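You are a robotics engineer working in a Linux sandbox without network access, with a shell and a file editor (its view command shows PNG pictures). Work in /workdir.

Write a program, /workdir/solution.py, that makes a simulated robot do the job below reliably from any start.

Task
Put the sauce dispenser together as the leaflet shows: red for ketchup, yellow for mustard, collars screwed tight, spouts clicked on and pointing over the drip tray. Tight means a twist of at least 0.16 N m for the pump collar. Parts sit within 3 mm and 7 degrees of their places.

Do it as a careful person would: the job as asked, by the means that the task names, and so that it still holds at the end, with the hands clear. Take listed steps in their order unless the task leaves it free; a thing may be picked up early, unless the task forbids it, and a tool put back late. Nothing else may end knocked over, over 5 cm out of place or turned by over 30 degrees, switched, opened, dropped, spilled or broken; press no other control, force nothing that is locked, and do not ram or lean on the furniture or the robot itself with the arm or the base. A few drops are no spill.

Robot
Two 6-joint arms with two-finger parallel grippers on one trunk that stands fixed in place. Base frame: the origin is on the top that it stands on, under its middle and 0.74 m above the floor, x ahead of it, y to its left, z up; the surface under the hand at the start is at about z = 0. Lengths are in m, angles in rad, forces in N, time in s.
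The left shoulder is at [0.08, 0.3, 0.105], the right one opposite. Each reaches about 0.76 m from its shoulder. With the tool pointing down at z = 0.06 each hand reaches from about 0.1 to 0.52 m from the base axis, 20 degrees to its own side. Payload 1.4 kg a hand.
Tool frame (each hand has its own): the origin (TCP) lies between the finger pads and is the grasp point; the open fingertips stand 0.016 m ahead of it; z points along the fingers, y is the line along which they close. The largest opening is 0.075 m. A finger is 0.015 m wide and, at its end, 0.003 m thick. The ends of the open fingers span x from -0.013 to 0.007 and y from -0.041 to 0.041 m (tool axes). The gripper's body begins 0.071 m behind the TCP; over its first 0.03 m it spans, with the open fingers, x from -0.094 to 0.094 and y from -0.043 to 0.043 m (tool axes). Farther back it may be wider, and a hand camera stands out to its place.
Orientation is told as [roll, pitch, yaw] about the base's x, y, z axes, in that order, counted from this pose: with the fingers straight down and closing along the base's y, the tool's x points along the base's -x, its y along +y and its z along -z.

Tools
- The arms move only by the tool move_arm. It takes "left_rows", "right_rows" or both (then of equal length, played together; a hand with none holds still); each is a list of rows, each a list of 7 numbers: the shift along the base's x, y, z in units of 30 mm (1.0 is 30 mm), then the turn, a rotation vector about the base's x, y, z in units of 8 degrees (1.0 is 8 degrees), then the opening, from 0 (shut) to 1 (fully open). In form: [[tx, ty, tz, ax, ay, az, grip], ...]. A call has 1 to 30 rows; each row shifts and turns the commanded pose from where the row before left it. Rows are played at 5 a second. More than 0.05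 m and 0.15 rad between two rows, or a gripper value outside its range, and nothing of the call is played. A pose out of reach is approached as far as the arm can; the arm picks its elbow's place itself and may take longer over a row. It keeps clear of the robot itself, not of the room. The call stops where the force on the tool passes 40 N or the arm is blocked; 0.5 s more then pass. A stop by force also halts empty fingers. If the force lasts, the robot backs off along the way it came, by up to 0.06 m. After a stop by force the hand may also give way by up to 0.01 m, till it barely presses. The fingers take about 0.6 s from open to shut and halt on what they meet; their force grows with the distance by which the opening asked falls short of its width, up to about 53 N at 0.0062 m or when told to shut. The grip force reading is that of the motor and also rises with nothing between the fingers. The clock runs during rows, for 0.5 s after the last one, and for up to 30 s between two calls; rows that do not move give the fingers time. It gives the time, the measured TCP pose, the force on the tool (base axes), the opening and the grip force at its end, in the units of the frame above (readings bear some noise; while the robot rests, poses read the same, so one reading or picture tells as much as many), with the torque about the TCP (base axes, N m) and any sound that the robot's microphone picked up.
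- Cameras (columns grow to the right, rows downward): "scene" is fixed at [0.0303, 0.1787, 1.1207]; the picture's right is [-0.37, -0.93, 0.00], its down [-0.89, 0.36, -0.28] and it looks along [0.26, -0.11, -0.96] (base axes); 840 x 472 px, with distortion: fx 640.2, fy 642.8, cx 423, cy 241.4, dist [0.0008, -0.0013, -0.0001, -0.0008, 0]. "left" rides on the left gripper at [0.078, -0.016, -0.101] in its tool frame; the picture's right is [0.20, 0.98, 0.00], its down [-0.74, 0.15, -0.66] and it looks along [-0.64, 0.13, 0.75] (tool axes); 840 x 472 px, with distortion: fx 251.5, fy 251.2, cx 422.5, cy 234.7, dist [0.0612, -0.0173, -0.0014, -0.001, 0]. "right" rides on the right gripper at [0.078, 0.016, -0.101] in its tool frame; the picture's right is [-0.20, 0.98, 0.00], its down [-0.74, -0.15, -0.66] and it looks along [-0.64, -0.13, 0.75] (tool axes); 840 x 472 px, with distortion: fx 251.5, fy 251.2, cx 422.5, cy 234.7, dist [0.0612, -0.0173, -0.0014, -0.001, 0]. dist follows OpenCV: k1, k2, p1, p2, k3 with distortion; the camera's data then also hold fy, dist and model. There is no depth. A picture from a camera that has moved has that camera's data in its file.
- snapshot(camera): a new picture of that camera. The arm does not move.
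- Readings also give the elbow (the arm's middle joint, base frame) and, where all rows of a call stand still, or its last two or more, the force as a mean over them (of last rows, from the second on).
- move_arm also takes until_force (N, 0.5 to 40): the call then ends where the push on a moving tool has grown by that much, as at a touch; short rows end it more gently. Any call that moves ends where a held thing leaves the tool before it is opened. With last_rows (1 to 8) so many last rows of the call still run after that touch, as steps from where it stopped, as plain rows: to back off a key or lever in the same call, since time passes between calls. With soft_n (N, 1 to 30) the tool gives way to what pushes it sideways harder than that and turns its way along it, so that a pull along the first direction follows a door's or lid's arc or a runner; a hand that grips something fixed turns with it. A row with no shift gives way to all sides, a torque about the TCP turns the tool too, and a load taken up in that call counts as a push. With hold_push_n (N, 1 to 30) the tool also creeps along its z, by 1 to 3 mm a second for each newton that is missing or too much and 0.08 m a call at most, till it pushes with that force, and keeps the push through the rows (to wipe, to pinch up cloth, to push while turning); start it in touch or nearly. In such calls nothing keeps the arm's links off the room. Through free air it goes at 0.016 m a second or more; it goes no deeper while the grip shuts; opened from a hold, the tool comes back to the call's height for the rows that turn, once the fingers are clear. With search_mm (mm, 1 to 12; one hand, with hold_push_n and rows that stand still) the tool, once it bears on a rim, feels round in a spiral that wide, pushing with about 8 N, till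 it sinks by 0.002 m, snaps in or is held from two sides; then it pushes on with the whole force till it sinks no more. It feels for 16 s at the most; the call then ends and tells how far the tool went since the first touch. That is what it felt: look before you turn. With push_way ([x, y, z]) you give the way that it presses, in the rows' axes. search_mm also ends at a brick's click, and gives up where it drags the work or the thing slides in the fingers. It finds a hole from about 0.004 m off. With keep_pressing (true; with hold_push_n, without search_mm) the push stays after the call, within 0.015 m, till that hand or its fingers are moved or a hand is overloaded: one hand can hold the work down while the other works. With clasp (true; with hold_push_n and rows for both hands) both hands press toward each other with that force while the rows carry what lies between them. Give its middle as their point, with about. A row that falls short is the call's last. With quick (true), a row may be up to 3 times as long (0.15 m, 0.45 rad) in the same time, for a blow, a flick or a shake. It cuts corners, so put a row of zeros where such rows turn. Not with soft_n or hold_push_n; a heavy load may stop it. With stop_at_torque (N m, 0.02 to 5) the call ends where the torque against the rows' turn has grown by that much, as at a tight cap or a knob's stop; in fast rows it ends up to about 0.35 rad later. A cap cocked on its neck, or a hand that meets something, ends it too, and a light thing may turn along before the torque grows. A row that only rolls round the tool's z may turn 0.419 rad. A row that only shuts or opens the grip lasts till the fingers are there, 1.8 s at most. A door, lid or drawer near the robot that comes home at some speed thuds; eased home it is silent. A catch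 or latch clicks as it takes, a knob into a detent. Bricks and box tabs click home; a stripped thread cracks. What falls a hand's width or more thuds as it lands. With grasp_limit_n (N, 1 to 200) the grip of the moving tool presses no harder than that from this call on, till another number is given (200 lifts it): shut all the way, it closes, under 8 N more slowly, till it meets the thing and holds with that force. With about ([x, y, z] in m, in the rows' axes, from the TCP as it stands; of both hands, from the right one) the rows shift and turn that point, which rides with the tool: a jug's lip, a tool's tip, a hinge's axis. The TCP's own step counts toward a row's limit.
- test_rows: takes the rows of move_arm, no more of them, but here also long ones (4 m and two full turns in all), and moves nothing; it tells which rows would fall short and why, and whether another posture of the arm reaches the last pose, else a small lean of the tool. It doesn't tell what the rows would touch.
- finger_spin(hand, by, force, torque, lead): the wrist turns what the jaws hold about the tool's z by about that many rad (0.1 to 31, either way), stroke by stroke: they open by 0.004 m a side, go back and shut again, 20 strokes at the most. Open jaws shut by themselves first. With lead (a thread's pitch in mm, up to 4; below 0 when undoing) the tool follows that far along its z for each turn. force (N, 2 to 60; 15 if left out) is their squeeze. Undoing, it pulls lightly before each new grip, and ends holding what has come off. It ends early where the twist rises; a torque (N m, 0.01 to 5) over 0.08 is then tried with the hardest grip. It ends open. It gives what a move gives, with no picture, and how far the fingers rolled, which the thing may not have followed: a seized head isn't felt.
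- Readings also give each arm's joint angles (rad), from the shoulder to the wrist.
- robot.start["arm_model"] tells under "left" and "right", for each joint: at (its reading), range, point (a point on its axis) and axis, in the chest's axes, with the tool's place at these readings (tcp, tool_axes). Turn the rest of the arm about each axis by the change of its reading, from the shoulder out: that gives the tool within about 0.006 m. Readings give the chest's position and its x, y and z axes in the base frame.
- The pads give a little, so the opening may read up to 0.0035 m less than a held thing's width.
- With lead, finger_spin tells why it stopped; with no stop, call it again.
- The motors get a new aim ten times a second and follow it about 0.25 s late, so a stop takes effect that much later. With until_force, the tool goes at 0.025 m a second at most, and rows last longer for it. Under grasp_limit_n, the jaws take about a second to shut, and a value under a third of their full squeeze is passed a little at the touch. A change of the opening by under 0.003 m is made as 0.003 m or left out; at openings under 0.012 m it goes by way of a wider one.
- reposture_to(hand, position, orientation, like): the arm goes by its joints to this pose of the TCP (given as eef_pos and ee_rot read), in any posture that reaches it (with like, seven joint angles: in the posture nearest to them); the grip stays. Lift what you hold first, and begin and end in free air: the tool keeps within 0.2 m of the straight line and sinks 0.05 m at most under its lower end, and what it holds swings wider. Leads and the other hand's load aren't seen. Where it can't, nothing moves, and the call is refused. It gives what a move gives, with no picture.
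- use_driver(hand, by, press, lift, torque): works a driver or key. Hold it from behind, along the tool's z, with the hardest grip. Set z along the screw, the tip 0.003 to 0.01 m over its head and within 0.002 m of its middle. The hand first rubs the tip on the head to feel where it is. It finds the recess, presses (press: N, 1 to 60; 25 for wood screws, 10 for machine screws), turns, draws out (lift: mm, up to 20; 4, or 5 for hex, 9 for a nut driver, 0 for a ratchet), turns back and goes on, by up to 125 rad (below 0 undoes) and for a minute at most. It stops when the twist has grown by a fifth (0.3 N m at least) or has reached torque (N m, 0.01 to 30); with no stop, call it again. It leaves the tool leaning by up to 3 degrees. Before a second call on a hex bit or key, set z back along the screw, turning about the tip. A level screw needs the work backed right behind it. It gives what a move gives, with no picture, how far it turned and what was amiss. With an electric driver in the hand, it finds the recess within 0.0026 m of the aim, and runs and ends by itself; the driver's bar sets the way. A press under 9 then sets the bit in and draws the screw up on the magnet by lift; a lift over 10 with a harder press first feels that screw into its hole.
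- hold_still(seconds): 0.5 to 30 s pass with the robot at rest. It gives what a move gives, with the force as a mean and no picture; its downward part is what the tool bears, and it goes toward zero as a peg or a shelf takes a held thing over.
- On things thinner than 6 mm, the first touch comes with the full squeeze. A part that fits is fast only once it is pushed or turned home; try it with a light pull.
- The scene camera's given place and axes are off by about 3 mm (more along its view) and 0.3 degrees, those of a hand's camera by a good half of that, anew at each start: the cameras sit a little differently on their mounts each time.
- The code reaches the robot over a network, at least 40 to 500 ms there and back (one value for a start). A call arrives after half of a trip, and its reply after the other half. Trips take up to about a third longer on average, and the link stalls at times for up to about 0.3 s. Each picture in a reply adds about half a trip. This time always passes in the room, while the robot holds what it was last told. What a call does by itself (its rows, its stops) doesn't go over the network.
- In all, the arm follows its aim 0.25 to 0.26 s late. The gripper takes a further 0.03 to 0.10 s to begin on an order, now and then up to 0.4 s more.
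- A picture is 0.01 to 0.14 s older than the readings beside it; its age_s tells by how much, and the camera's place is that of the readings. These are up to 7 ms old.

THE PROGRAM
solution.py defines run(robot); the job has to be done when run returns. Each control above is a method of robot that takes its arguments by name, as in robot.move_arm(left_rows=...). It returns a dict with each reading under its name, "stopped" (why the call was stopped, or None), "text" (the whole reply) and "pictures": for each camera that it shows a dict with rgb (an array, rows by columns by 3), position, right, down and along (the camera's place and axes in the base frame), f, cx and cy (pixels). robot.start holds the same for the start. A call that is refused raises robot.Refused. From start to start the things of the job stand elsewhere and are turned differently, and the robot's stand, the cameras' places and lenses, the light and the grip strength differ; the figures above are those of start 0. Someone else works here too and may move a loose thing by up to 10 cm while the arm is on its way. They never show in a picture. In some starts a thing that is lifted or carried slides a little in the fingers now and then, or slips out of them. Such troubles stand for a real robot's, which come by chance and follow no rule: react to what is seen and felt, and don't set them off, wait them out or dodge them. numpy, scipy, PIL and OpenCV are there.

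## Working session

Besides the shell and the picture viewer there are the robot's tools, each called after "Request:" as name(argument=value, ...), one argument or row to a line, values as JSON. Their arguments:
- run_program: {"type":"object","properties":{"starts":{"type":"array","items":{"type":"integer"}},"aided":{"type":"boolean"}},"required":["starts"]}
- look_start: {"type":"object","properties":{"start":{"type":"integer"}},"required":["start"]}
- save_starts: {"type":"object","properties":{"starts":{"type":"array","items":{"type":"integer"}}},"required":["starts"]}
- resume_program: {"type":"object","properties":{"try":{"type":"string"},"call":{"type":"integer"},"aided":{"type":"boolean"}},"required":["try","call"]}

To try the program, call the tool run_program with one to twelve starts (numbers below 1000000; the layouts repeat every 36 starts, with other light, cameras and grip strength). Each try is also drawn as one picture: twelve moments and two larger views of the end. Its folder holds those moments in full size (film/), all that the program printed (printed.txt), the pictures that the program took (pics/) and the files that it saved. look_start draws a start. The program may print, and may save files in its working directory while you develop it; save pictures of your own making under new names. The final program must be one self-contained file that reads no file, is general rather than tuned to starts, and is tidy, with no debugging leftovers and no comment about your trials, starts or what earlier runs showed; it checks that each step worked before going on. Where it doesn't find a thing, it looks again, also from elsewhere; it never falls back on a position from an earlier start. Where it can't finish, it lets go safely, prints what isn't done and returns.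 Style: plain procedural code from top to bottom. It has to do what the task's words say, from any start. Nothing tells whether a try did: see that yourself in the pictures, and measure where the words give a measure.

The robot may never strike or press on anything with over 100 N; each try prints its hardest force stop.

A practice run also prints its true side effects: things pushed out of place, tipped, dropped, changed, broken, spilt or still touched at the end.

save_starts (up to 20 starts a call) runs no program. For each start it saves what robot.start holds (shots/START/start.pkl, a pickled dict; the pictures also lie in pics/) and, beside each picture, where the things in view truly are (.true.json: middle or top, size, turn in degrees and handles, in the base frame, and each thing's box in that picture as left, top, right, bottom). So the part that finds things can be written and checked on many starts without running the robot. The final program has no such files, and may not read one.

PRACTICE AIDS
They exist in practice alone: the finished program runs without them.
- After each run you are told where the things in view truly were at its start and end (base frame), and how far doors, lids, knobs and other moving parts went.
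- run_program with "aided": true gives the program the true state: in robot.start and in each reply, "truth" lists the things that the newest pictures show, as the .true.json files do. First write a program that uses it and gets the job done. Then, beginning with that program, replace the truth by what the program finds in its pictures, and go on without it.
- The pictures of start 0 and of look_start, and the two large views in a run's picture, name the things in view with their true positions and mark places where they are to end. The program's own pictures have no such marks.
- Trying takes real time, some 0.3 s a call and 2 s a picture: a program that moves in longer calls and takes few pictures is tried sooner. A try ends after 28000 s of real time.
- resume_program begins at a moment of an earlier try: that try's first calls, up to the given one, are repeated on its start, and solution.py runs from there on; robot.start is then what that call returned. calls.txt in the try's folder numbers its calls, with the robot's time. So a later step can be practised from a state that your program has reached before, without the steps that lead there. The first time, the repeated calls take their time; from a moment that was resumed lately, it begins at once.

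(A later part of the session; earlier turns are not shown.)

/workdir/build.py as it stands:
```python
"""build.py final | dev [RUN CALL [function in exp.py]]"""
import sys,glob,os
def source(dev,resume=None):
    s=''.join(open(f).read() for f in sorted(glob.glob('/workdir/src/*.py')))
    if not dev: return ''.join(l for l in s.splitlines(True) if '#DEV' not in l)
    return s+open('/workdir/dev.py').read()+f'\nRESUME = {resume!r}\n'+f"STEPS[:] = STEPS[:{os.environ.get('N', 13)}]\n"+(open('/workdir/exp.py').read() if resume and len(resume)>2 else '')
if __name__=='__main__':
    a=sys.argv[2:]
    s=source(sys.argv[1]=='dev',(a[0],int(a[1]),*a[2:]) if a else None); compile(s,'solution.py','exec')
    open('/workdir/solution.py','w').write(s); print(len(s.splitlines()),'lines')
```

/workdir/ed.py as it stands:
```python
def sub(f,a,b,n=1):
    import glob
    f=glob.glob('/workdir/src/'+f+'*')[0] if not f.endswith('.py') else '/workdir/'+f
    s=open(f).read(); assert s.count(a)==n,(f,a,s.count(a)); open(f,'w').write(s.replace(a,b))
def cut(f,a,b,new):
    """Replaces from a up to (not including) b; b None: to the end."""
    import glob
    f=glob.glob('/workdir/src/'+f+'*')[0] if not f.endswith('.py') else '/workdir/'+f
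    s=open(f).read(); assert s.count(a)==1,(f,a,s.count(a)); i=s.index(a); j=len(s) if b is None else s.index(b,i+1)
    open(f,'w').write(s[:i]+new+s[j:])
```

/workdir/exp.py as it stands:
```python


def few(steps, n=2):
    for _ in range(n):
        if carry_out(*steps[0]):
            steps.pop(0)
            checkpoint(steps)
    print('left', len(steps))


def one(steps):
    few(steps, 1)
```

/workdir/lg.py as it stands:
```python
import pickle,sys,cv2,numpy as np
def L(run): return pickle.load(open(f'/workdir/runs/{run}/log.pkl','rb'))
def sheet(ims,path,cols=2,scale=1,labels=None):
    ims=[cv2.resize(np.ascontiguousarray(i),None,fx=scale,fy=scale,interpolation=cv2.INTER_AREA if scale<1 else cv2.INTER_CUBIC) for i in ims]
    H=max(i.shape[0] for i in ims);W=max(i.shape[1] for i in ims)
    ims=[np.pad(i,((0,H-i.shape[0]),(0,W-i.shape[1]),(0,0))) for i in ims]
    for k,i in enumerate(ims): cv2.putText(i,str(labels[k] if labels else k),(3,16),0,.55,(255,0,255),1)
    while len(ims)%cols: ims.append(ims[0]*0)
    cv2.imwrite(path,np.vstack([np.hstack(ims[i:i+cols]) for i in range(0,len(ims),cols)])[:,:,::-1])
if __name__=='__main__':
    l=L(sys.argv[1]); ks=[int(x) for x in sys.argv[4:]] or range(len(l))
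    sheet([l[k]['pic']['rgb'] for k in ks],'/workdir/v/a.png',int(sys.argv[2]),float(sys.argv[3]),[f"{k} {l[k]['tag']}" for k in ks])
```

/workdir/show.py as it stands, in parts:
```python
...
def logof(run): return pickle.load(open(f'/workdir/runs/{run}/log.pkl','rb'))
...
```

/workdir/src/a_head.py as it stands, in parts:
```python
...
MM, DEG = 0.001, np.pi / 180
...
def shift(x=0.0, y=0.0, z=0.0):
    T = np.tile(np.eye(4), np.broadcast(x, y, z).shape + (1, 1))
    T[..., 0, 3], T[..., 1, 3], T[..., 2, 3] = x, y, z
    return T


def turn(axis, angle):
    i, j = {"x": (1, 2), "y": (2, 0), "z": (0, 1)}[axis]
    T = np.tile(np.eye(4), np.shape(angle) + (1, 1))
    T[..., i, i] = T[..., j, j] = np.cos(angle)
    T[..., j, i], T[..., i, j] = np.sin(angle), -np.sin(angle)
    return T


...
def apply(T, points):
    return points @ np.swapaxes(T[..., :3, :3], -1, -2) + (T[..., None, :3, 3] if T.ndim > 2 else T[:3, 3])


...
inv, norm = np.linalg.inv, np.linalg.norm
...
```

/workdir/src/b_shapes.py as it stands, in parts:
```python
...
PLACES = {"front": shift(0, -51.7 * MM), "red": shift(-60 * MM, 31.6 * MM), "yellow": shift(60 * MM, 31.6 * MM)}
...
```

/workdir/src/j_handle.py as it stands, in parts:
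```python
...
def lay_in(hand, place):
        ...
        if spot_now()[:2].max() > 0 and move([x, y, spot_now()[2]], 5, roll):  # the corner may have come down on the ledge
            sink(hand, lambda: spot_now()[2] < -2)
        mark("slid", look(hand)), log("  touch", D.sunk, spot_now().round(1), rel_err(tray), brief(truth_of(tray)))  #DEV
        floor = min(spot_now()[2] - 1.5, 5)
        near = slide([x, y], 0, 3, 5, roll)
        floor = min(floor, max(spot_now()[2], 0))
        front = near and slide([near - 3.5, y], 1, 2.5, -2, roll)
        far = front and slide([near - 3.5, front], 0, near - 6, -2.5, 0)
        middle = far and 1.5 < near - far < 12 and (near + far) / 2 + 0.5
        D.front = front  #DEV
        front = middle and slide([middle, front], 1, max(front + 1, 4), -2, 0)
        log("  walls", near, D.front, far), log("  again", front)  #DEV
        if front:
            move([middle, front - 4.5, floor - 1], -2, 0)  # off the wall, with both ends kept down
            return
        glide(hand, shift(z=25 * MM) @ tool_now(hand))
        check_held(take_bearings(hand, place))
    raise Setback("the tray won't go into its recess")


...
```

Request:
run_program(
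  starts=[120,121,122,123,124,125,126,127,128],
  aided=true,
)

```text
start 120: the program ran to its end; ended at 1724 s after 888 calls; force stops 0; side effects: none; picture: runs/050_start120/film.png
truly, at the start (base frame, m): sauce dispenser middle [0.37, 0.139, 0.052], turned -136.0 degrees; drip tray middle [0.607, 0.249, 0.011], turned -141.0 degrees; pump barrel middle [0.523, 0.315, 0.049], turned 131.0 degrees; valve ball middle [0.384, -0.035, 0.01], turned 93.0 degrees; pump spring middle [0.33, 0.328, 0.02], turned 47.0 degrees; pump plunger middle [0.114, -0.197, 0.04], turned -47.0 degrees; pump barrel middle [0.539, 0.111, 0.049], turned 22.0 degrees; valve ball middle [0.262, -0.047, 0.01], turned 40.0 degrees; pump spring middle [0.293, -0.236, 0.02], turned 150.0 degrees; pump plunger middle [0.591, 0.377, 0.04], turned 66.0 degrees; pump collar middle [0.827, 0.363, 0.02], turned -65.0 degrees; pump spout middle [0.459, 0.438, 0.015], turned -145.0 degrees; pump collar middle [0.188, -0.084, 0.02], turned 40.0 degrees; pump spout middle [0.025, -0.151, 0.015], turned -54.0 degrees; ball rest middle [0.262, -0.134, 0.007], turned -135.0 degrees; yellow mustard refill middle [0.198, -0.552, 0.13], turned -130.0 degrees
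truly, at the end (base frame, m): sauce dispenser middle [0.37, 0.139, 0.052], turned -136.0 degrees; drip tray middle [0.334, 0.178, 0.015], turned -135.0 degrees; pump plunger middle [0.435, 0.158, 0.135], turned 50.0 degrees; pump plunger middle [0.348, 0.075, 0.135], turned 20.0 degrees; pump collar middle [0.349, 0.074, 0.112], turned -117.0 degrees; pump spout middle [0.411, 0.184, 0.178], turned -137.0 degrees; pump collar middle [0.435, 0.158, 0.112], turned 84.0 degrees; pump spout middle [0.324, 0.1, 0.178], turned -135.0 degrees; yellow mustard refill middle [0.198, -0.552, 0.13], turned -130.0 degrees
The dispenser is put together.

start 121: the program ran to its end; ended at 1519 s after 921 calls; force stops 0; side effects: none; picture: runs/050_start121/film.png
truly, at the start (base frame, m): sauce dispenser middle [0.368, 0.162, 0.052], turned 102.0 degrees; drip tray middle [0.562, 0.437, 0.011], turned -156.0 degrees; pump barrel middle [0.545, 0.025, 0.049], turned -135.0 degrees; valve ball middle [0.367, -0.109, 0.01], turned 134.0 degrees; pump spring middle [0.548, 0.324, 0.02], turned 75.0 degrees; pump plunger middle [0.525, -0.063, 0.04], turned -55.0 degrees; pump barrel middle [0.249, -0.248, 0.049], turned -73.0 degrees; valve ball middle [0.524, -0.235, 0.01], turned 123.0 degrees; pump spring middle [0.421, -0.003, 0.02], turned 25.0 degrees; pump plunger middle [0.388, 0.346, 0.04], turned 179.0 degrees; pump collar middle [0.325, 0.482, 0.02], turned -41.0 degrees; pump collar middle [0.403, -0.253, 0.02], turned -118.0 degrees; pump spout middle [0.277, -0.052, 0.015], turned -114.0 degrees; ball rest middle [0.48, -0.16, 0.007], turned -90.0 degrees; leaflet middle [0.698, 0.142, 0.133], turned -90.0 degrees; yellow mustard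 refill middle [0.73, -0.5, 0.13], turned -85.0 degrees
truly, at the end (base frame, m): sauce dispenser middle [0.368, 0.162, 0.052], turned 102.0 degrees; drip tray middle [0.42, 0.172, 0.015], turned 102.0 degrees; pump plunger middle [0.35, 0.097, 0.135], turned -20.0 degrees; pump plunger middle [0.325, 0.214, 0.135], turned 151.0 degrees; pump collar middle [0.35, 0.097, 0.112], turned -112.0 degrees; pump spout middle [0.385, 0.104, 0.178], turned 102.0 degrees; pump collar middle [0.325, 0.214, 0.112], turned -64.0 degrees; pump spout middle [0.359, 0.221, 0.178], turned 102.0 degrees
The dispenser is put together.

start 122: the program ran to its end; ended at 1820 s after 1162 calls; force stops 0; side effects: none; picture: runs/050_start122/film.png
truly, at the start (base frame, m): sauce dispenser middle [0.359, 0.03, 0.052], turned -90.0 degrees; drip tray middle [0.54, 0.182, 0.011], turned -84.0 degrees; pump barrel middle [0.489, 0.003, 0.049], turned 81.0 degrees; valve ball middle [0.571, -0.119, 0.01], turned 106.0 degrees; pump spring middle [0.47, 0.196, 0.02], turned -125.0 degrees; pump plunger middle [0.233, -0.052, 0.04], turned -12.0 degrees; pump barrel middle [0.333, -0.186, 0.049], turned -49.0 degrees; valve ball middle [0.367, -0.121, 0.01], turned -34.0 degrees; pump spring middle [0.635, -0.26, 0.02], turned -66.0 degrees; pump plunger middle [0.408, 0.351, 0.04], turned -32.0 degrees; pump collar middle [0.35, 0.252, 0.02], turned 117.0 degrees; pump spout middle [0.597, 0.473, 0.015], turned 124.0 degrees; pump collar middle [0.399, -0.304, 0.02], turned -170.0 degrees; pump spout middle [0.195, 0.052, 0.015], turned 158.0 degrees; ball rest middle [0.48, -0.26, 0.007], turned -90.0 degrees; leaflet middle [0.714, 0.054, 0.133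], turned -91.0 degrees
truly, at the end (base frame, m): sauce dispenser middle [0.359, 0.03, 0.052], turned -90.0 degrees; drip tray middle [0.306, 0.029, 0.015], turned -90.0 degrees; pump plunger middle [0.389, 0.09, 0.135], turned 16.0 degrees; pump plunger middle [0.39, -0.03, 0.135], turned -81.0 degrees; pump collar middle [0.39, 0.09, 0.112], turned 85.0 degrees; pump spout middle [0.354, 0.089, 0.178], turned -89.0 degrees; pump collar middle [0.39, -0.03, 0.112], turned -135.0 degrees; pump spout middle [0.355, -0.03, 0.178], turned -90.0 degrees
Setback: the spout has been moved
The dispenser is put together.

start 123: the program ran to its end; ended at 1412 s after 788 calls; force stops 0; side effects: none; picture: runs/050_start123/film.png
truly, at the start (base frame, m): sauce dispenser middle [0.299, -0.12, 0.052], turned 84.0 degrees; drip tray middle [0.521, 0.118, 0.011], turned -88.0 degrees; pump barrel middle [0.461, -0.159, 0.049], turned -178.0 degrees; valve ball middle [0.404, -0.492, 0.01], turned 168.0 degrees; pump spring middle [0.163, -0.085, 0.02], turned -27.0 degrees; pump barrel middle [0.509, -0.295, 0.049], turned 75.0 degrees; valve ball middle [0.304, -0.31, 0.01], turned 109.0 degrees; pump spring middle [0.544, -0.173, 0.02], turned -124.0 degrees; pump plunger middle [0.475, -0.055, 0.04], turned 39.0 degrees; pump collar middle [0.361, 0.16, 0.02], turned -154.0 degrees; pump spout middle [0.112, 0.125, 0.015], turned -121.0 degrees; pump collar middle [0.394, -0.318, 0.02], turned -142.0 degrees; pump spout middle [0.579, -0.459, 0.015], turned 64.0 degrees; ball rest middle [0.48, -0.46, 0.007], turned -90.0 degrees; leaflet middle [0.715, -0.133, 0.133], turned -94.0 degrees; utensil crock middle [0.74, 0.43, 0.085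], turned -94.0 degrees
truly, at the end (base frame, m): sauce dispenser middle [0.299, -0.121, 0.052], turned 83.0 degrees; drip tray middle [0.352, -0.129, 0.015], turned -97.0 degrees; pump plunger middle [0.261, -0.177, 0.135], turned -176.0 degrees; pump plunger middle [0.274, -0.057, 0.135], turned 52.0 degrees; pump collar middle [0.275, -0.057, 0.112], turned 170.0 degrees; pump spout middle [0.296, -0.18, 0.178], turned 84.0 degrees; pump collar middle [0.261, -0.177, 0.112], turned -117.0 degrees; pump spout middle [0.309, -0.062, 0.178], turned 83.0 degrees; ball rest middle [0.48, -0.46, 0.007], turned -90.0 degrees
The dispenser is put together.

start 124: the program ran to its end; ended at 1399 s after 891 calls; force stops 0; side effects: none; picture: runs/050_start124/film.png
truly, at the start (base frame, m): sauce dispenser middle [0.376, 0.042, 0.052], turned -89.0 degrees; drip tray middle [0.645, 0.323, 0.011], turned -165.0 degrees; pump barrel middle [0.177, 0.091, 0.049], turned -10.0 degrees; valve ball middle [0.534, 0.08, 0.01], turned -78.0 degrees; pump spring middle [0.428, -0.152, 0.02], turned -8.0 degrees; pump plunger middle [0.475, -0.357, 0.04], turned 74.0 degrees; pump barrel middle [0.408, -0.244, 0.049], turned 0.0 degrees; valve ball middle [0.564, -0.208, 0.01], turned -180.0 degrees; pump spring middle [0.505, -0.001, 0.02], turned -80.0 degrees; pump plunger middle [0.35, 0.249, 0.04], turned -152.0 degrees; pump collar middle [0.401, 0.382, 0.02], turned -167.0 degrees; pump spout middle [0.271, 0.281, 0.015], turned 23.0 degrees; pump collar middle [0.191, -0.029, 0.02], turned -10.0 degrees; pump spout middle [0.269, -0.246, 0.015], turned 4.0 degrees; ball rest middle [0.48, -0.26, 0.007], turned -90.0 degrees;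 leaflet middle [0.707, -0.02, 0.133], turned -95.0 degrees
truly, at the end (base frame, m): sauce dispenser middle [0.376, 0.042, 0.052], turned -89.0 degrees; drip tray middle [0.324, 0.039, 0.015], turned 91.0 degrees; pump plunger middle [0.406, 0.102, 0.135], turned 117.0 degrees; pump plunger middle [0.409, -0.018, 0.135], turned 176.0 degrees; pump collar middle [0.409, -0.018, 0.112], turned 147.0 degrees; pump spout middle [0.371, 0.101, 0.178], turned -88.0 degrees; pump collar middle [0.407, 0.102, 0.112], turned 27.0 degrees; pump spout middle [0.373, -0.019, 0.178], turned -89.0 degrees
Setback: the spring has been moved
The dispenser is put together.

start 125: the program ran to its end; ended at 1496 s after 1107 calls; force stops 0; side effects: none; picture: runs/050_start125/film.png
truly, at the start (base frame, m): sauce dispenser middle [0.359, 0.03, 0.052], turned -90.0 degrees; drip tray middle [0.541, 0.234, 0.011], turned -76.0 degrees; pump barrel middle [0.557, 0.474, 0.049], turned -1.0 degrees; valve ball middle [0.353, -0.146, 0.01], turned 11.0 degrees; pump spring middle [0.196, 0.329, 0.02], turned 39.0 degrees; pump plunger middle [0.553, -0.039, 0.04], turned 7.0 degrees; pump barrel middle [0.212, -0.075, 0.049], turned -37.0 degrees; valve ball middle [0.559, 0.049, 0.01], turned 53.0 degrees; pump spring middle [0.481, 0.028, 0.02], turned 9.0 degrees; pump plunger middle [0.402, 0.36, 0.04], turned -97.0 degrees; pump collar middle [0.323, 0.321, 0.02], turned -65.0 degrees; pump spout middle [0.233, 0.203, 0.015], turned -100.0 degrees; pump collar middle [0.179, -0.167, 0.02], turned 4.0 degrees; pump spout middle [0.538, -0.128, 0.015], turned 37.0 degrees; ball rest middle [0.48, -0.26, 0.007], turned -90.0 degrees; leaflet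 middle [0.709, 0.084, 0.133], turned -92.0 degrees
truly, at the end (base frame, m): sauce dispenser middle [0.359, 0.03, 0.052], turned -90.0 degrees; drip tray middle [0.305, 0.028, 0.015], turned -90.0 degrees; pump plunger middle [0.389, 0.09, 0.135], turned 9.0 degrees; pump plunger middle [0.389, -0.03, 0.135], turned -154.0 degrees; pump collar middle [0.39, 0.09, 0.112], turned -118.0 degrees; pump spout middle [0.354, 0.09, 0.178], turned -90.0 degrees; pump collar middle [0.39, -0.03, 0.112], turned -34.0 degrees; pump spout middle [0.354, -0.03, 0.178], turned -90.0 degrees
Setback: the collar has been moved
The dispenser is put together.

start 126: the program ran to its end; ended at 1380 s after 926 calls; force stops 0; side effects: none; picture: runs/050_start126/film.png
truly, at the start (base frame, m): sauce dispenser middle [0.369, 0.126, 0.052], turned -89.0 degrees; drip tray middle [0.497, 0.544, 0.011], turned 98.0 degrees; pump barrel middle [0.571, 0.216, 0.049], turned -44.0 degrees; valve ball middle [0.387, -0.06, 0.01], turned -150.0 degrees; pump spring middle [0.328, -0.037, 0.02], turned -28.0 degrees; pump plunger middle [0.388, -0.222, 0.04], turned 161.0 degrees; pump barrel middle [0.531, 0.063, 0.049], turned 60.0 degrees; valve ball middle [0.567, -0.139, 0.01], turned -17.0 degrees; pump spring middle [0.232, 0.106, 0.02], turned -91.0 degrees; pump plunger middle [0.393, 0.355, 0.04], turned -130.0 degrees; pump collar middle [0.281, 0.568, 0.02], turned 51.0 degrees; pump spout middle [0.242, 0.314, 0.015], turned 132.0 degrees; pump collar middle [0.484, -0.313, 0.02], turned -109.0 degrees; pump spout middle [0.274, -0.094, 0.015], turned -1.0 degrees; ball rest middle [0.48, -0.16, 0.007], turned -90.0 degrees; yellow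 mustard refill middle [0.73, -0.5, 0.13], turned -85.0 degrees
truly, at the end (base frame, m): sauce dispenser middle [0.369, 0.126, 0.052], turned -89.0 degrees; drip tray middle [0.316, 0.124, 0.015], turned 91.0 degrees; pump plunger middle [0.399, 0.186, 0.135], turned -162.0 degrees; pump plunger middle [0.402, 0.066, 0.135], turned -172.0 degrees; pump collar middle [0.399, 0.186, 0.112], turned -19.0 degrees; pump spout middle [0.364, 0.185, 0.178], turned -88.0 degrees; pump collar middle [0.402, 0.066, 0.112], turned -65.0 degrees; pump spout middle [0.366, 0.065, 0.178], turned -89.0 degrees
The dispenser is put together.

start 127: the program ran to its end; ended at 1405 s after 872 calls; force stops 0; side effects: none; picture: runs/050_start127/film.png
truly, at the start (base frame, m): sauce dispenser middle [0.355, 0.102, 0.052], turned -92.0 degrees; drip tray middle [0.481, 0.336, 0.011], turned 107.0 degrees; pump barrel middle [0.527, 0.074, 0.049], turned 79.0 degrees; valve ball middle [0.247, -0.056, 0.01], turned 123.0 degrees; pump spring middle [0.331, 0.574, 0.02], turned -19.0 degrees; pump plunger middle [0.193, 0.112, 0.04], turned 77.0 degrees; pump barrel middle [0.402, -0.099, 0.049], turned 31.0 degrees; valve ball middle [0.486, -0.286, 0.01], turned -150.0 degrees; pump spring middle [0.227, 0.189, 0.02], turned -178.0 degrees; pump plunger middle [0.23, 0.254, 0.04], turned 92.0 degrees; pump collar middle [0.371, 0.311, 0.02], turned 64.0 degrees; pump spout middle [0.182, 0.397, 0.015], turned -25.0 degrees; pump collar middle [0.348, -0.214, 0.02], turned 136.0 degrees; pump spout middle [0.608, -0.187, 0.015], turned 55.0 degrees; ball rest middle [0.48, -0.16, 0.007], turned -90.0 degrees; leaflet middle [0.702, 0.122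, 0.133], turned -84.0 degrees
truly, at the end (base frame, m): sauce dispenser middle [0.355, 0.102, 0.052], turned -92.0 degrees; drip tray middle [0.302, 0.103, 0.015], turned 87.0 degrees; pump plunger middle [0.389, 0.161, 0.135], turned 84.0 degrees; pump plunger middle [0.384, 0.041, 0.135], turned 27.0 degrees; pump collar middle [0.389, 0.161, 0.112], turned 54.0 degrees; pump spout middle [0.354, 0.162, 0.178], turned -93.0 degrees; pump collar middle [0.384, 0.041, 0.112], turned 157.0 degrees; pump spout middle [0.349, 0.042, 0.178], turned -93.0 degrees
Setback: the spout has been moved
The dispenser is put together.

start 128: the program ran to its end; ended at 1366 s after 860 calls; force stops 0; side effects: none; picture: runs/050_start128/film.png
truly, at the start (base frame, m): sauce dispenser middle [0.375, 0.164, 0.052], turned -89.0 degrees; drip tray middle [0.206, 0.326, 0.011], turned -63.0 degrees; pump barrel middle [0.277, 0.545, 0.049], turned -167.0 degrees; valve ball middle [0.486, -0.112, 0.024], turned 86.0 degrees; pump spring middle [0.303, 0.349, 0.02], turned -92.0 degrees; pump plunger middle [0.552, -0.067, 0.04], turned 111.0 degrees; pump barrel middle [0.47, -0.244, 0.049], turned -100.0 degrees; valve ball middle [0.543, -0.257, 0.01], turned 0.0 degrees; pump spring middle [0.577, 0.104, 0.02], turned 88.0 degrees; pump plunger middle [0.506, 0.255, 0.04], turned 19.0 degrees; pump collar middle [0.53, 0.176, 0.02], turned -54.0 degrees; pump spout middle [0.206, 0.136, 0.015], turned -63.0 degrees; pump collar middle [0.284, -0.176, 0.02], turned 177.0 degrees; pump spout middle [0.217, -0.032, 0.015], turned -4.0 degrees; ball rest middle [0.453, -0.081, 0.007], turned -69.0 degrees; leaflet middle [0.721, 0.143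, 0.133], turned -89.0 degrees
truly, at the end (base frame, m): sauce dispenser middle [0.375, 0.164, 0.052], turned -90.0 degrees; drip tray middle [0.322, 0.162, 0.015], turned 91.0 degrees; pump plunger middle [0.406, 0.224, 0.135], turned 127.0 degrees; pump plunger middle [0.407, 0.104, 0.135], turned 8.0 degrees; pump collar middle [0.407, 0.104, 0.112], turned -20.0 degrees; pump spout middle [0.371, 0.224, 0.178], turned -89.0 degrees; pump collar middle [0.406, 0.224, 0.112], turned -129.0 degrees; pump spout middle [0.372, 0.103, 0.178], turned -89.0 degrees
Setback: the collar is no longer where it was
The dispenser is put together.
```

```bash
cd /workdir && cat > t13.py <<'E'
from show import *
import sys,re
for run in sys.argv[1:]:
    run=os.path.basename(run); lg=logof(run); o=[]
    for m in lg['views']:
        if m['tag']=='seated':
            tr={t['name']:t for t in m['truth']}
            if 'drip tray' in tr and 'sauce dispenser' in tr and not o:
                d=tr['sauce dispenser']; T=shift(*d['centre'])@turn('z',d['yaw']*DEG)@PLACES['front']
                o=[apply(inv(T),np.array(tr['drip tray']['centre']))[:2]*1000]
    L=open('runs/'+run+'/dbg.txt').read().split('\n')
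    i=next(i for i,l in enumerate(L) if ' again ' in l and 'None' not in l)
    near,_,far=[float(x) for x in L[i-1].split()[-3:]]; front=float(L[i].split()[-1])
    g=re.findall(r'\[([^\[\]]*)\]',L[i+1]); now=np.array([float(x) for x in g[2].split()]); side=-np.sign(float(g[3].split()[1]))
    print(run[9:],'true',(o[0]*[side,-1]).round(1),'believed',(now[:2]-[(near+far)/2,front-2.8]).round(1))
E
python3 t13.py runs/048_* runs/049_* runs/050_*
```

```text
103 true [1.1 0.3] believed [1.3 0.5]
104 true [-0.2  0.7] believed [0.6 2.2]
105 true [-0.7  1.3] believed [0.1 1.6]
107 true [-1.1  1.4] believed [-0.9  0.3]
108 true [-2.6  1.3] believed [-0.3  1.1]
110 true [-0.2  0.3] believed [0.4 1.6]
111 true [-2.1  1.3] believed [-1.9  0.3]
112 true [-1.8  1.3] believed [-0.4  0.7]
96 true [-0.   1.1] believed [1.4 0.8]
110 true [ 1.8 -0.7] believed [2.6 1.1]
111 true [-1.9  2.1] believed [-1.7 -0. ]
113 true [-1.1  0.3] believed [0.2 0.2]
114 true [-0.4  0.6] believed [0.6 0.4]
115 true [-1.7  1.2] believed [-0.7  0.8]
116 true [-0.4 -0.5] believed [0.4 0.9]
117 true [-1.   2.1] believed [-1.6  1.6]
118 true [-1.8  1.3] believed [1.3 0.2]
119 true [-0.2  0.7] believed [-0.1  0.8]
120 true [-1.2  1.4] believed [0.1 1.8]
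121 true [-1.   1.2] believed [-0.5  1.6]
122 true [-1.   0.3] believed [0.2 0.7]
123 true [-1.5  1.9] believed [-1.4  0.8]
124 true [-2.1  0.3] believed [-0.3  0.9]
125 true [-2.   1.3] believed [-0.9  1. ]
126 true [-1.1  1.3] believed [1.1 0.4]
127 true [-0.9  1.3] believed [0.3 0.8]
128 true [-1.1  1.3] believed [0.8 1.3]
```

```bash
cd /workdir && cat > e.py <<'E'
from ed import *
sub('j_','(near + far) / 2 + 0.5','(near + far) / 2 + 1.5')
sub('j_','front - 4.5, floor - 1]','front - 5.7, floor - 1]')
E
python3 e.py && python3 build.py dev
```

```text
2738 lines
```

Request:
run_program(
  starts=[129,130,131,132,133,134,135,136,137],
  aided=true,
)

```text
start 129: the program ran to its end; ended at 1361 s after 840 calls; force stops 0; side effects: none; picture: runs/051_start129/film.png
truly, at the start (base frame, m): sauce dispenser middle [0.317, 0.068, 0.052], turned -91.0 degrees; drip tray middle [0.469, 0.403, 0.011], turned 102.0 degrees; pump barrel middle [0.15, 0.023, 0.049], turned -12.0 degrees; valve ball middle [0.448, -0.044, 0.01], turned 118.0 degrees; pump spring middle [0.192, 0.181, 0.02], turned 172.0 degrees; pump plunger middle [0.323, -0.182, 0.04], turned -66.0 degrees; pump barrel middle [0.408, -0.111, 0.049], turned -60.0 degrees; valve ball middle [0.515, -0.234, 0.01], turned -29.0 degrees; pump spring middle [0.439, 0.239, 0.02], turned 16.0 degrees; pump plunger middle [0.444, 0.13, 0.04], turned -131.0 degrees; pump collar middle [0.138, 0.42, 0.02], turned -161.0 degrees; pump spout middle [0.25, 0.293, 0.015], turned 177.0 degrees; pump collar middle [0.217, -0.119, 0.02], turned 94.0 degrees; pump spout middle [0.462, -0.323, 0.015], turned 95.0 degrees; ball rest middle [0.43, -0.21, 0.007], turned -90.0 degrees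; leaflet middle [0.658, 0.093, 0.133], turned -92.0 degrees
truly, at the end (base frame, m): sauce dispenser middle [0.317, 0.068, 0.052], turned -91.0 degrees; drip tray middle [0.266, 0.068, 0.015], turned 90.0 degrees; pump plunger middle [0.35, 0.128, 0.135], turned -38.0 degrees; pump plunger middle [0.348, 0.007, 0.135], turned -139.0 degrees; pump collar middle [0.348, 0.008, 0.112], turned -85.0 degrees; pump spout middle [0.315, 0.128, 0.178], turned -90.0 degrees; pump collar middle [0.35, 0.128, 0.112], turned 124.0 degrees; pump spout middle [0.313, 0.007, 0.178], turned -89.0 degrees; ball rest middle [0.43, -0.21, 0.007], turned -90.0 degrees
Setback: the fingers don't have the ball by its middle
The dispenser is put together.

start 130: the program ran to its end; ended at 1676 s after 898 calls; force stops 0; side effects: none; picture: runs/051_start130/film.png
truly, at the start (base frame, m): sauce dispenser middle [0.269, -0.067, 0.052], turned 159.0 degrees; drip tray middle [0.627, 0.194, 0.011], turned 5.0 degrees; pump barrel middle [0.453, -0.196, 0.049], turned 94.0 degrees; valve ball middle [0.556, -0.053, 0.01], turned 133.0 degrees; pump spring middle [0.261, 0.086, 0.02], turned 66.0 degrees; pump plunger middle [0.584, -0.357, 0.04], turned -97.0 degrees; pump barrel middle [0.483, -0.046, 0.049], turned 125.0 degrees; valve ball middle [0.505, -0.433, 0.01], turned 76.0 degrees; pump spring middle [0.31, -0.389, 0.02], turned -109.0 degrees; pump plunger middle [0.398, 0.395, 0.04], turned 15.0 degrees; pump collar middle [0.459, 0.057, 0.02], turned -10.0 degrees; pump spout middle [0.434, 0.251, 0.015], turned -94.0 degrees; pump collar middle [0.331, -0.248, 0.02], turned -66.0 degrees; pump spout middle [0.239, -0.275, 0.015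], turned 5.0 degrees; ball rest middle [0.48, -0.36, 0.007], turned -90.0 degrees; leaflet middle [0.721, -0.083, 0.133], turned -90.0 degrees
truly, at the end (base frame, m): sauce dispenser middle [0.269, -0.067, 0.052], turned 159.0 degrees; drip tray middle [0.289, -0.018, 0.015], turned -21.0 degrees; pump plunger middle [0.313, -0.118, 0.135], turned -59.0 degrees; pump plunger middle [0.201, -0.075, 0.135], turned -72.0 degrees; pump collar middle [0.201, -0.075, 0.112], turned 17.0 degrees; pump spout middle [0.325, -0.085, 0.178], turned 160.0 degrees; pump collar middle [0.313, -0.118, 0.112], turned -69.0 degrees; pump spout middle [0.213, -0.041, 0.178], turned 160.0 degrees; ball rest middle [0.48, -0.36, 0.007], turned -90.0 degrees
The dispenser is put together.

start 131: the program ran to its end; ended at 1688 s after 1125 calls; force stops 0; side effects: none; picture: runs/051_start131/film.png
truly, at the start (base frame, m): sauce dispenser middle [0.278, -0.028, 0.052], turned 169.0 degrees; drip tray middle [0.532, 0.303, 0.011], turned -105.0 degrees; pump barrel middle [0.488, -0.039, 0.049], turned 77.0 degrees; valve ball middle [0.576, -0.289, 0.01], turned -35.0 degrees; pump spring middle [0.121, 0.174, 0.02], turned -154.0 degrees; pump plunger middle [0.377, -0.327, 0.04], turned 56.0 degrees; pump barrel middle [0.25, -0.183, 0.049], turned 18.0 degrees; valve ball middle [0.48, -0.431, 0.01], turned 176.0 degrees; pump spring middle [0.57, -0.382, 0.02], turned 3.0 degrees; pump plunger middle [0.545, -0.132, 0.04], turned 55.0 degrees; pump collar middle [0.413, 0.35, 0.02], turned -1.0 degrees; pump spout middle [0.406, 0.25, 0.015], turned 154.0 degrees; pump collar middle [0.357, -0.41, 0.02], turned 15.0 degrees; pump spout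 middle [0.196, -0.263, 0.015], turned -109.0 degrees; ball rest middle [0.48, -0.36, 0.007], turned -90.0 degrees; leaflet middle [0.7, -0.033, 0.133], turned -91.0 degrees
truly, at the end (base frame, m): sauce dispenser middle [0.278, -0.027, 0.052], turned 169.0 degrees; drip tray middle [0.289, 0.024, 0.015], turned 169.0 degrees; pump plunger middle [0.331, -0.07, 0.135], turned 100.0 degrees; pump plunger middle [0.214, -0.047, 0.135], turned 89.0 degrees; pump collar middle [0.214, -0.047, 0.112], turned -62.0 degrees; pump spout middle [0.337, -0.035, 0.178], turned 170.0 degrees; pump collar middle [0.331, -0.069, 0.112], turned 71.0 degrees; pump spout middle [0.22, -0.013, 0.178], turned 169.0 degrees; ball rest middle [0.48, -0.36, 0.007], turned -90.0 degrees
Setback: the spout is no longer where it was
Setback: the spout can't be lined up
The dispenser is put together.

start 132: the program ran to its end; ended at 1485 s after 1003 calls; force stops 0; side effects: none; picture: runs/051_start132/film.png
truly, at the start (base frame, m): sauce dispenser middle [0.289, 0.114, 0.052], turned -117.0 degrees; drip tray middle [0.525, 0.34, 0.011], turned -102.0 degrees; pump barrel middle [0.434, 0.304, 0.049], turned -69.0 degrees; valve ball middle [0.553, 0.128, 0.01], turned -35.0 degrees; pump spring middle [0.356, 0.568, 0.02], turned 94.0 degrees; pump plunger middle [0.385, -0.141, 0.04], turned 65.0 degrees; pump barrel middle [0.312, -0.087, 0.049], turned -150.0 degrees; valve ball middle [0.513, -0.07, 0.01], turned -97.0 degrees; pump spring middle [0.579, -0.018, 0.02], turned -149.0 degrees; pump plunger middle [0.334, 0.289, 0.04], turned -28.0 degrees; pump collar middle [0.424, 0.456, 0.02], turned -155.0 degrees; pump spout middle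 [0.161, 0.36, 0.015], turned -82.0 degrees; pump collar middle [0.59, -0.178, 0.02], turned -67.0 degrees; pump spout middle [0.475, 0.073, 0.015], turned 163.0 degrees; ball rest middle [0.48, -0.16, 0.007], turned -90.0 degrees; leaflet middle [0.713, 0.171, 0.133], turned -91.0 degrees
truly, at the end (base frame, m): sauce dispenser middle [0.289, 0.114, 0.052], turned -117.0 degrees; drip tray middle [0.242, 0.137, 0.015], turned -117.0 degrees; pump plunger middle [0.345, 0.153, 0.135], turned 82.0 degrees; pump plunger middle [0.29, 0.046, 0.135], turned -58.0 degrees; pump collar middle [0.345, 0.153, 0.112], turned 154.0 degrees; pump spout middle [0.314, 0.169, 0.178], turned -117.0 degrees; pump collar middle [0.29, 0.046, 0.112], turned -23.0 degrees; pump spout middle [0.259, 0.063, 0.178], turned -118.0 degrees
The dispenser is put together.

start 133: the program ran to its end; ended at 1792 s after 1208 calls; force stops 0; side effects: none; picture: runs/051_start133/film.png
truly, at the start (base frame, m): sauce dispenser middle [0.416, 0.121, 0.052], turned -135.0 degrees; drip tray middle [0.784, 0.19, 0.011], turned 162.0 degrees; pump barrel middle [0.604, 0.207, 0.049], turned -75.0 degrees; valve ball middle [0.247, -0.09, 0.01], turned -141.0 degrees; pump spring middle [0.395, 0.295, 0.02], turned 122.0 degrees; pump plunger middle [0.332, -0.07, 0.04], turned -131.0 degrees; pump barrel middle [0.184, -0.03, 0.049], turned -99.0 degrees; valve ball middle [0.379, -0.24, 0.01], turned 52.0 degrees; pump spring middle [0.174, -0.146, 0.02], turned -86.0 degrees; pump plunger middle [0.426, 0.434, 0.04], turned 14.0 degrees; pump collar middle [0.615, 0.411, 0.02], turned -2.0 degrees; pump spout middle [0.561, 0.033, 0.015], turned -129.0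 degrees; pump collar middle [0.307, -0.276, 0.02], turned 23.0 degrees; pump spout middle [0.502, -0.011, 0.015], turned 54.0 degrees; ball rest middle [0.297, -0.17, 0.007], turned -135.0 degrees; leaflet middle [0.666, -0.126, 0.133], turned -134.0 degrees
truly, at the end (base frame, m): sauce dispenser middle [0.416, 0.121, 0.052], turned -135.0 degrees; drip tray middle [0.379, 0.159, 0.015], turned -135.0 degrees; pump plunger middle [0.48, 0.142, 0.135], turned -96.0 degrees; pump plunger middle [0.396, 0.057, 0.135], turned -43.0 degrees; pump collar middle [0.481, 0.141, 0.112], turned -39.0 degrees; pump spout middle [0.456, 0.167, 0.178], turned -136.0 degrees; pump collar middle [0.396, 0.057, 0.112], turned 89.0 degrees; pump spout middle [0.371, 0.081, 0.178], turned -135.0 degrees; yellow mustard refill middle [0.233, -0.587, 0.13], turned -130.0 degrees; ball rest middle [0.297, -0.17, 0.007], turned -135.0 degrees
Setback: the hand can't get to the spout
The dispenser is put together.

start 134: the program ran to its end; ended at 1292 s after 849 calls; force stops 0; side effects: none; picture: runs/051_start134/film.png
truly, at the start (base frame, m): sauce dispenser middle [0.305, 0.136, 0.052], turned 18.0 degrees; drip tray middle [0.521, 0.453, 0.011], turned 103.0 degrees; pump barrel middle [0.449, 0.301, 0.049], turned 176.0 degrees; valve ball middle [0.583, -0.121, 0.01], turned 41.0 degrees; pump spring middle [0.313, 0.472, 0.02], turned -22.0 degrees; pump plunger middle [0.197, -0.141, 0.04], turned -70.0 degrees; pump barrel middle [0.509, -0.004, 0.049], turned -1.0 degrees; valve ball middle [0.492, -0.083, 0.01], turned 43.0 degrees; pump spring middle [0.36, -0.113, 0.02], turned -8.0 degrees; pump plunger middle [0.556, 0.189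, 0.04], turned -86.0 degrees; pump collar middle [0.367, 0.57, 0.02], turned -38.0 degrees; pump spout middle [0.302, 0.37, 0.015], turned 172.0 degrees; pump collar middle [0.311, -0.284, 0.02], turned 176.0 degrees; pump spout middle [0.181, -0.078, 0.015], turned -75.0 degrees; ball rest middle [0.48, -0.16, 0.007], turned -90.0 degrees; leaflet middle [0.711, 0.14, 0.133], turned -87.0 degrees
truly, at the end (base frame, m): sauce dispenser middle [0.305, 0.136, 0.052], turned 18.0 degrees; drip tray middle [0.323, 0.087, 0.015], turned -161.0 degrees; pump plunger middle [0.239, 0.147, 0.135], turned -27.0 degrees; pump plunger middle [0.352, 0.185, 0.135], turned -74.0 degrees; pump collar middle [0.239, 0.147, 0.112], turned -112.0 degrees; pump spout middle [0.25, 0.114, 0.178], turned 19.0 degrees; pump collar middle [0.352, 0.185, 0.112], turned -135.0 degrees; pump spout middle [0.363, 0.151, 0.178], turned 17.0 degrees
The dispenser is put together.

start 135: the program ran to its end; ended at 1549 s after 963 calls; force stops 0; side effects: none; picture: runs/051_start135/film.png
truly, at the start (base frame, m): sauce dispenser middle [0.447, 0.107, 0.052], turned -9.0 degrees; drip tray middle [0.545, 0.516, 0.011], turned 55.0 degrees; pump barrel middle [0.194, 0.092, 0.049], turned 137.0 degrees; valve ball middle [0.558, -0.231, 0.01], turned -155.0 degrees; pump spring middle [0.361, -0.05, 0.02], turned -18.0 degrees; pump plunger middle [0.407, -0.103, 0.04], turned 25.0 degrees; pump barrel middle [0.302, -0.19, 0.049], turned -19.0 degrees; valve ball middle [0.321, -0.25, 0.01], turned 97.0 degrees; pump spring middle [0.276, 0.058, 0.02], turned -100.0 degrees; pump plunger middle [0.343, 0.298, 0.04], turned 172.0 degrees; pump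 collar middle [0.397, 0.48, 0.02], turned 13.0 degrees; pump spout middle [0.265, 0.463, 0.015], turned -57.0 degrees; pump collar middle [0.393, -0.29, 0.02], turned 58.0 degrees; pump spout middle [0.251, -0.071, 0.015], turned 119.0 degrees; ball rest middle [0.48, -0.16, 0.007], turned -90.0 degrees; leaflet middle [0.72, 0.124, 0.133], turned -89.0 degrees
truly, at the end (base frame, m): sauce dispenser middle [0.447, 0.107, 0.052], turned -9.0 degrees; drip tray middle [0.44, 0.055, 0.015], turned -9.0 degrees; pump plunger middle [0.392, 0.148, 0.135], turned 50.0 degrees; pump plunger middle [0.511, 0.129, 0.135], turned 138.0 degrees; pump collar middle [0.392, 0.148, 0.112], turned -46.0 degrees; pump spout middle [0.387, 0.113, 0.178], turned -10.0 degrees; pump collar middle [0.511, 0.129, 0.112], turned 80.0 degrees; pump spout middle [0.505, 0.095, 0.178], turned -9.0 degrees
Setback: the fingers missed the collar
The dispenser is put together.

start 136: the program ran to its end; ended at 1291 s after 906 calls; force stops 0; side effects: none; picture: runs/051_start136/film.png
truly, at the start (base frame, m): sauce dispenser middle [0.433, -0.003, 0.052], turned -156.0 degrees; drip tray middle [0.361, 0.354, 0.011], turned -7.0 degrees; valve ball middle [0.235, -0.02, 0.01], turned 62.0 degrees; pump spring middle [0.37, 0.153, 0.02], turned -135.0 degrees; pump plunger middle [0.42, -0.364, 0.04], turned -81.0 degrees; pump barrel middle [0.568, -0.274, 0.049], turned 178.0 degrees; valve ball middle [0.343, -0.283, 0.01], turned -96.0 degrees; pump spring middle [0.397, -0.2, 0.02], turned 158.0 degrees; pump plunger middle [0.515, 0.25, 0.04], turned -156.0 degrees; pump collar middle [0.54, 0.385, 0.02], turned -75.0 degrees; pump spout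 middle [0.116, 0.134, 0.015], turned 114.0 degrees; pump collar middle [0.299, -0.206, 0.02], turned 132.0 degrees; pump spout middle [0.25, 0.066, 0.015], turned -175.0 degrees; ball rest middle [0.48, -0.26, 0.007], turned -90.0 degrees; leaflet middle [0.721, 0.007, 0.133], turned -90.0 degrees
truly, at the end (base frame, m): sauce dispenser middle [0.433, -0.003, 0.052], turned -156.0 degrees; drip tray middle [0.413, 0.045, 0.015], turned 24.0 degrees; pump plunger middle [0.501, -0.008, 0.135], turned -35.0 degrees; pump plunger middle [0.391, -0.057, 0.135], turned 172.0 degrees; pump collar middle [0.501, -0.008, 0.112], turned -122.0 degrees; pump spout middle [0.487, 0.024, 0.178], turned -157.0 degrees; pump collar middle [0.391, -0.056, 0.112], turned 172.0 degrees; pump spout middle [0.378, -0.024, 0.178], turned -157.0 degrees
The dispenser is put together.

start 137: the program ran to its end; ended at 1562 s after 867 calls; force stops 0; side effects: none; picture: runs/051_start137/film.png
truly, at the start (base frame, m): sauce dispenser middle [0.22, 0.071, 0.052], turned 10.0 degrees; drip tray middle [0.515, 0.195, 0.011], turned 71.0 degrees; pump barrel middle [0.397, 0.132, 0.049], turned -179.0 degrees; valve ball middle [0.353, -0.373, 0.01], turned 107.0 degrees; pump spring middle [0.424, 0.272, 0.02], turned 14.0 degrees; pump plunger middle [0.241, -0.07, 0.04], turned 119.0 degrees; pump barrel middle [0.554, -0.132, 0.049], turned 110.0 degrees; valve ball middle [0.341, -0.213, 0.01], turned 131.0 degrees; pump spring middle [0.495, 0.041, 0.02], turned 20.0 degrees; pump plunger middle [0.322, 0.229, 0.04], turned -23.0 degrees; pump collar middle [0.34, 0.407, 0.02], turned -58.0 degrees; pump spout middle [0.421, 0.419, 0.015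], turned 170.0 degrees; pump collar middle [0.246, -0.191, 0.02], turned -75.0 degrees; pump spout middle [0.407, -0.001, 0.015], turned -164.0 degrees; ball rest middle [0.48, -0.26, 0.007], turned -90.0 degrees; leaflet middle [0.713, -0.029, 0.133], turned -86.0 degrees
truly, at the end (base frame, m): sauce dispenser middle [0.221, 0.071, 0.052], turned 10.0 degrees; drip tray middle [0.231, 0.019, 0.015], turned -170.0 degrees; pump plunger middle [0.156, 0.091, 0.135], turned 145.0 degrees; pump plunger middle [0.275, 0.113, 0.135], turned -39.0 degrees; pump collar middle [0.156, 0.092, 0.112], turned -140.0 degrees; pump spout middle [0.162, 0.057, 0.178], turned 10.0 degrees; pump collar middle [0.274, 0.113, 0.112], turned -43.0 degrees; pump spout middle [0.281, 0.079, 0.178], turned 11.0 degrees
The dispenser is put together.
```

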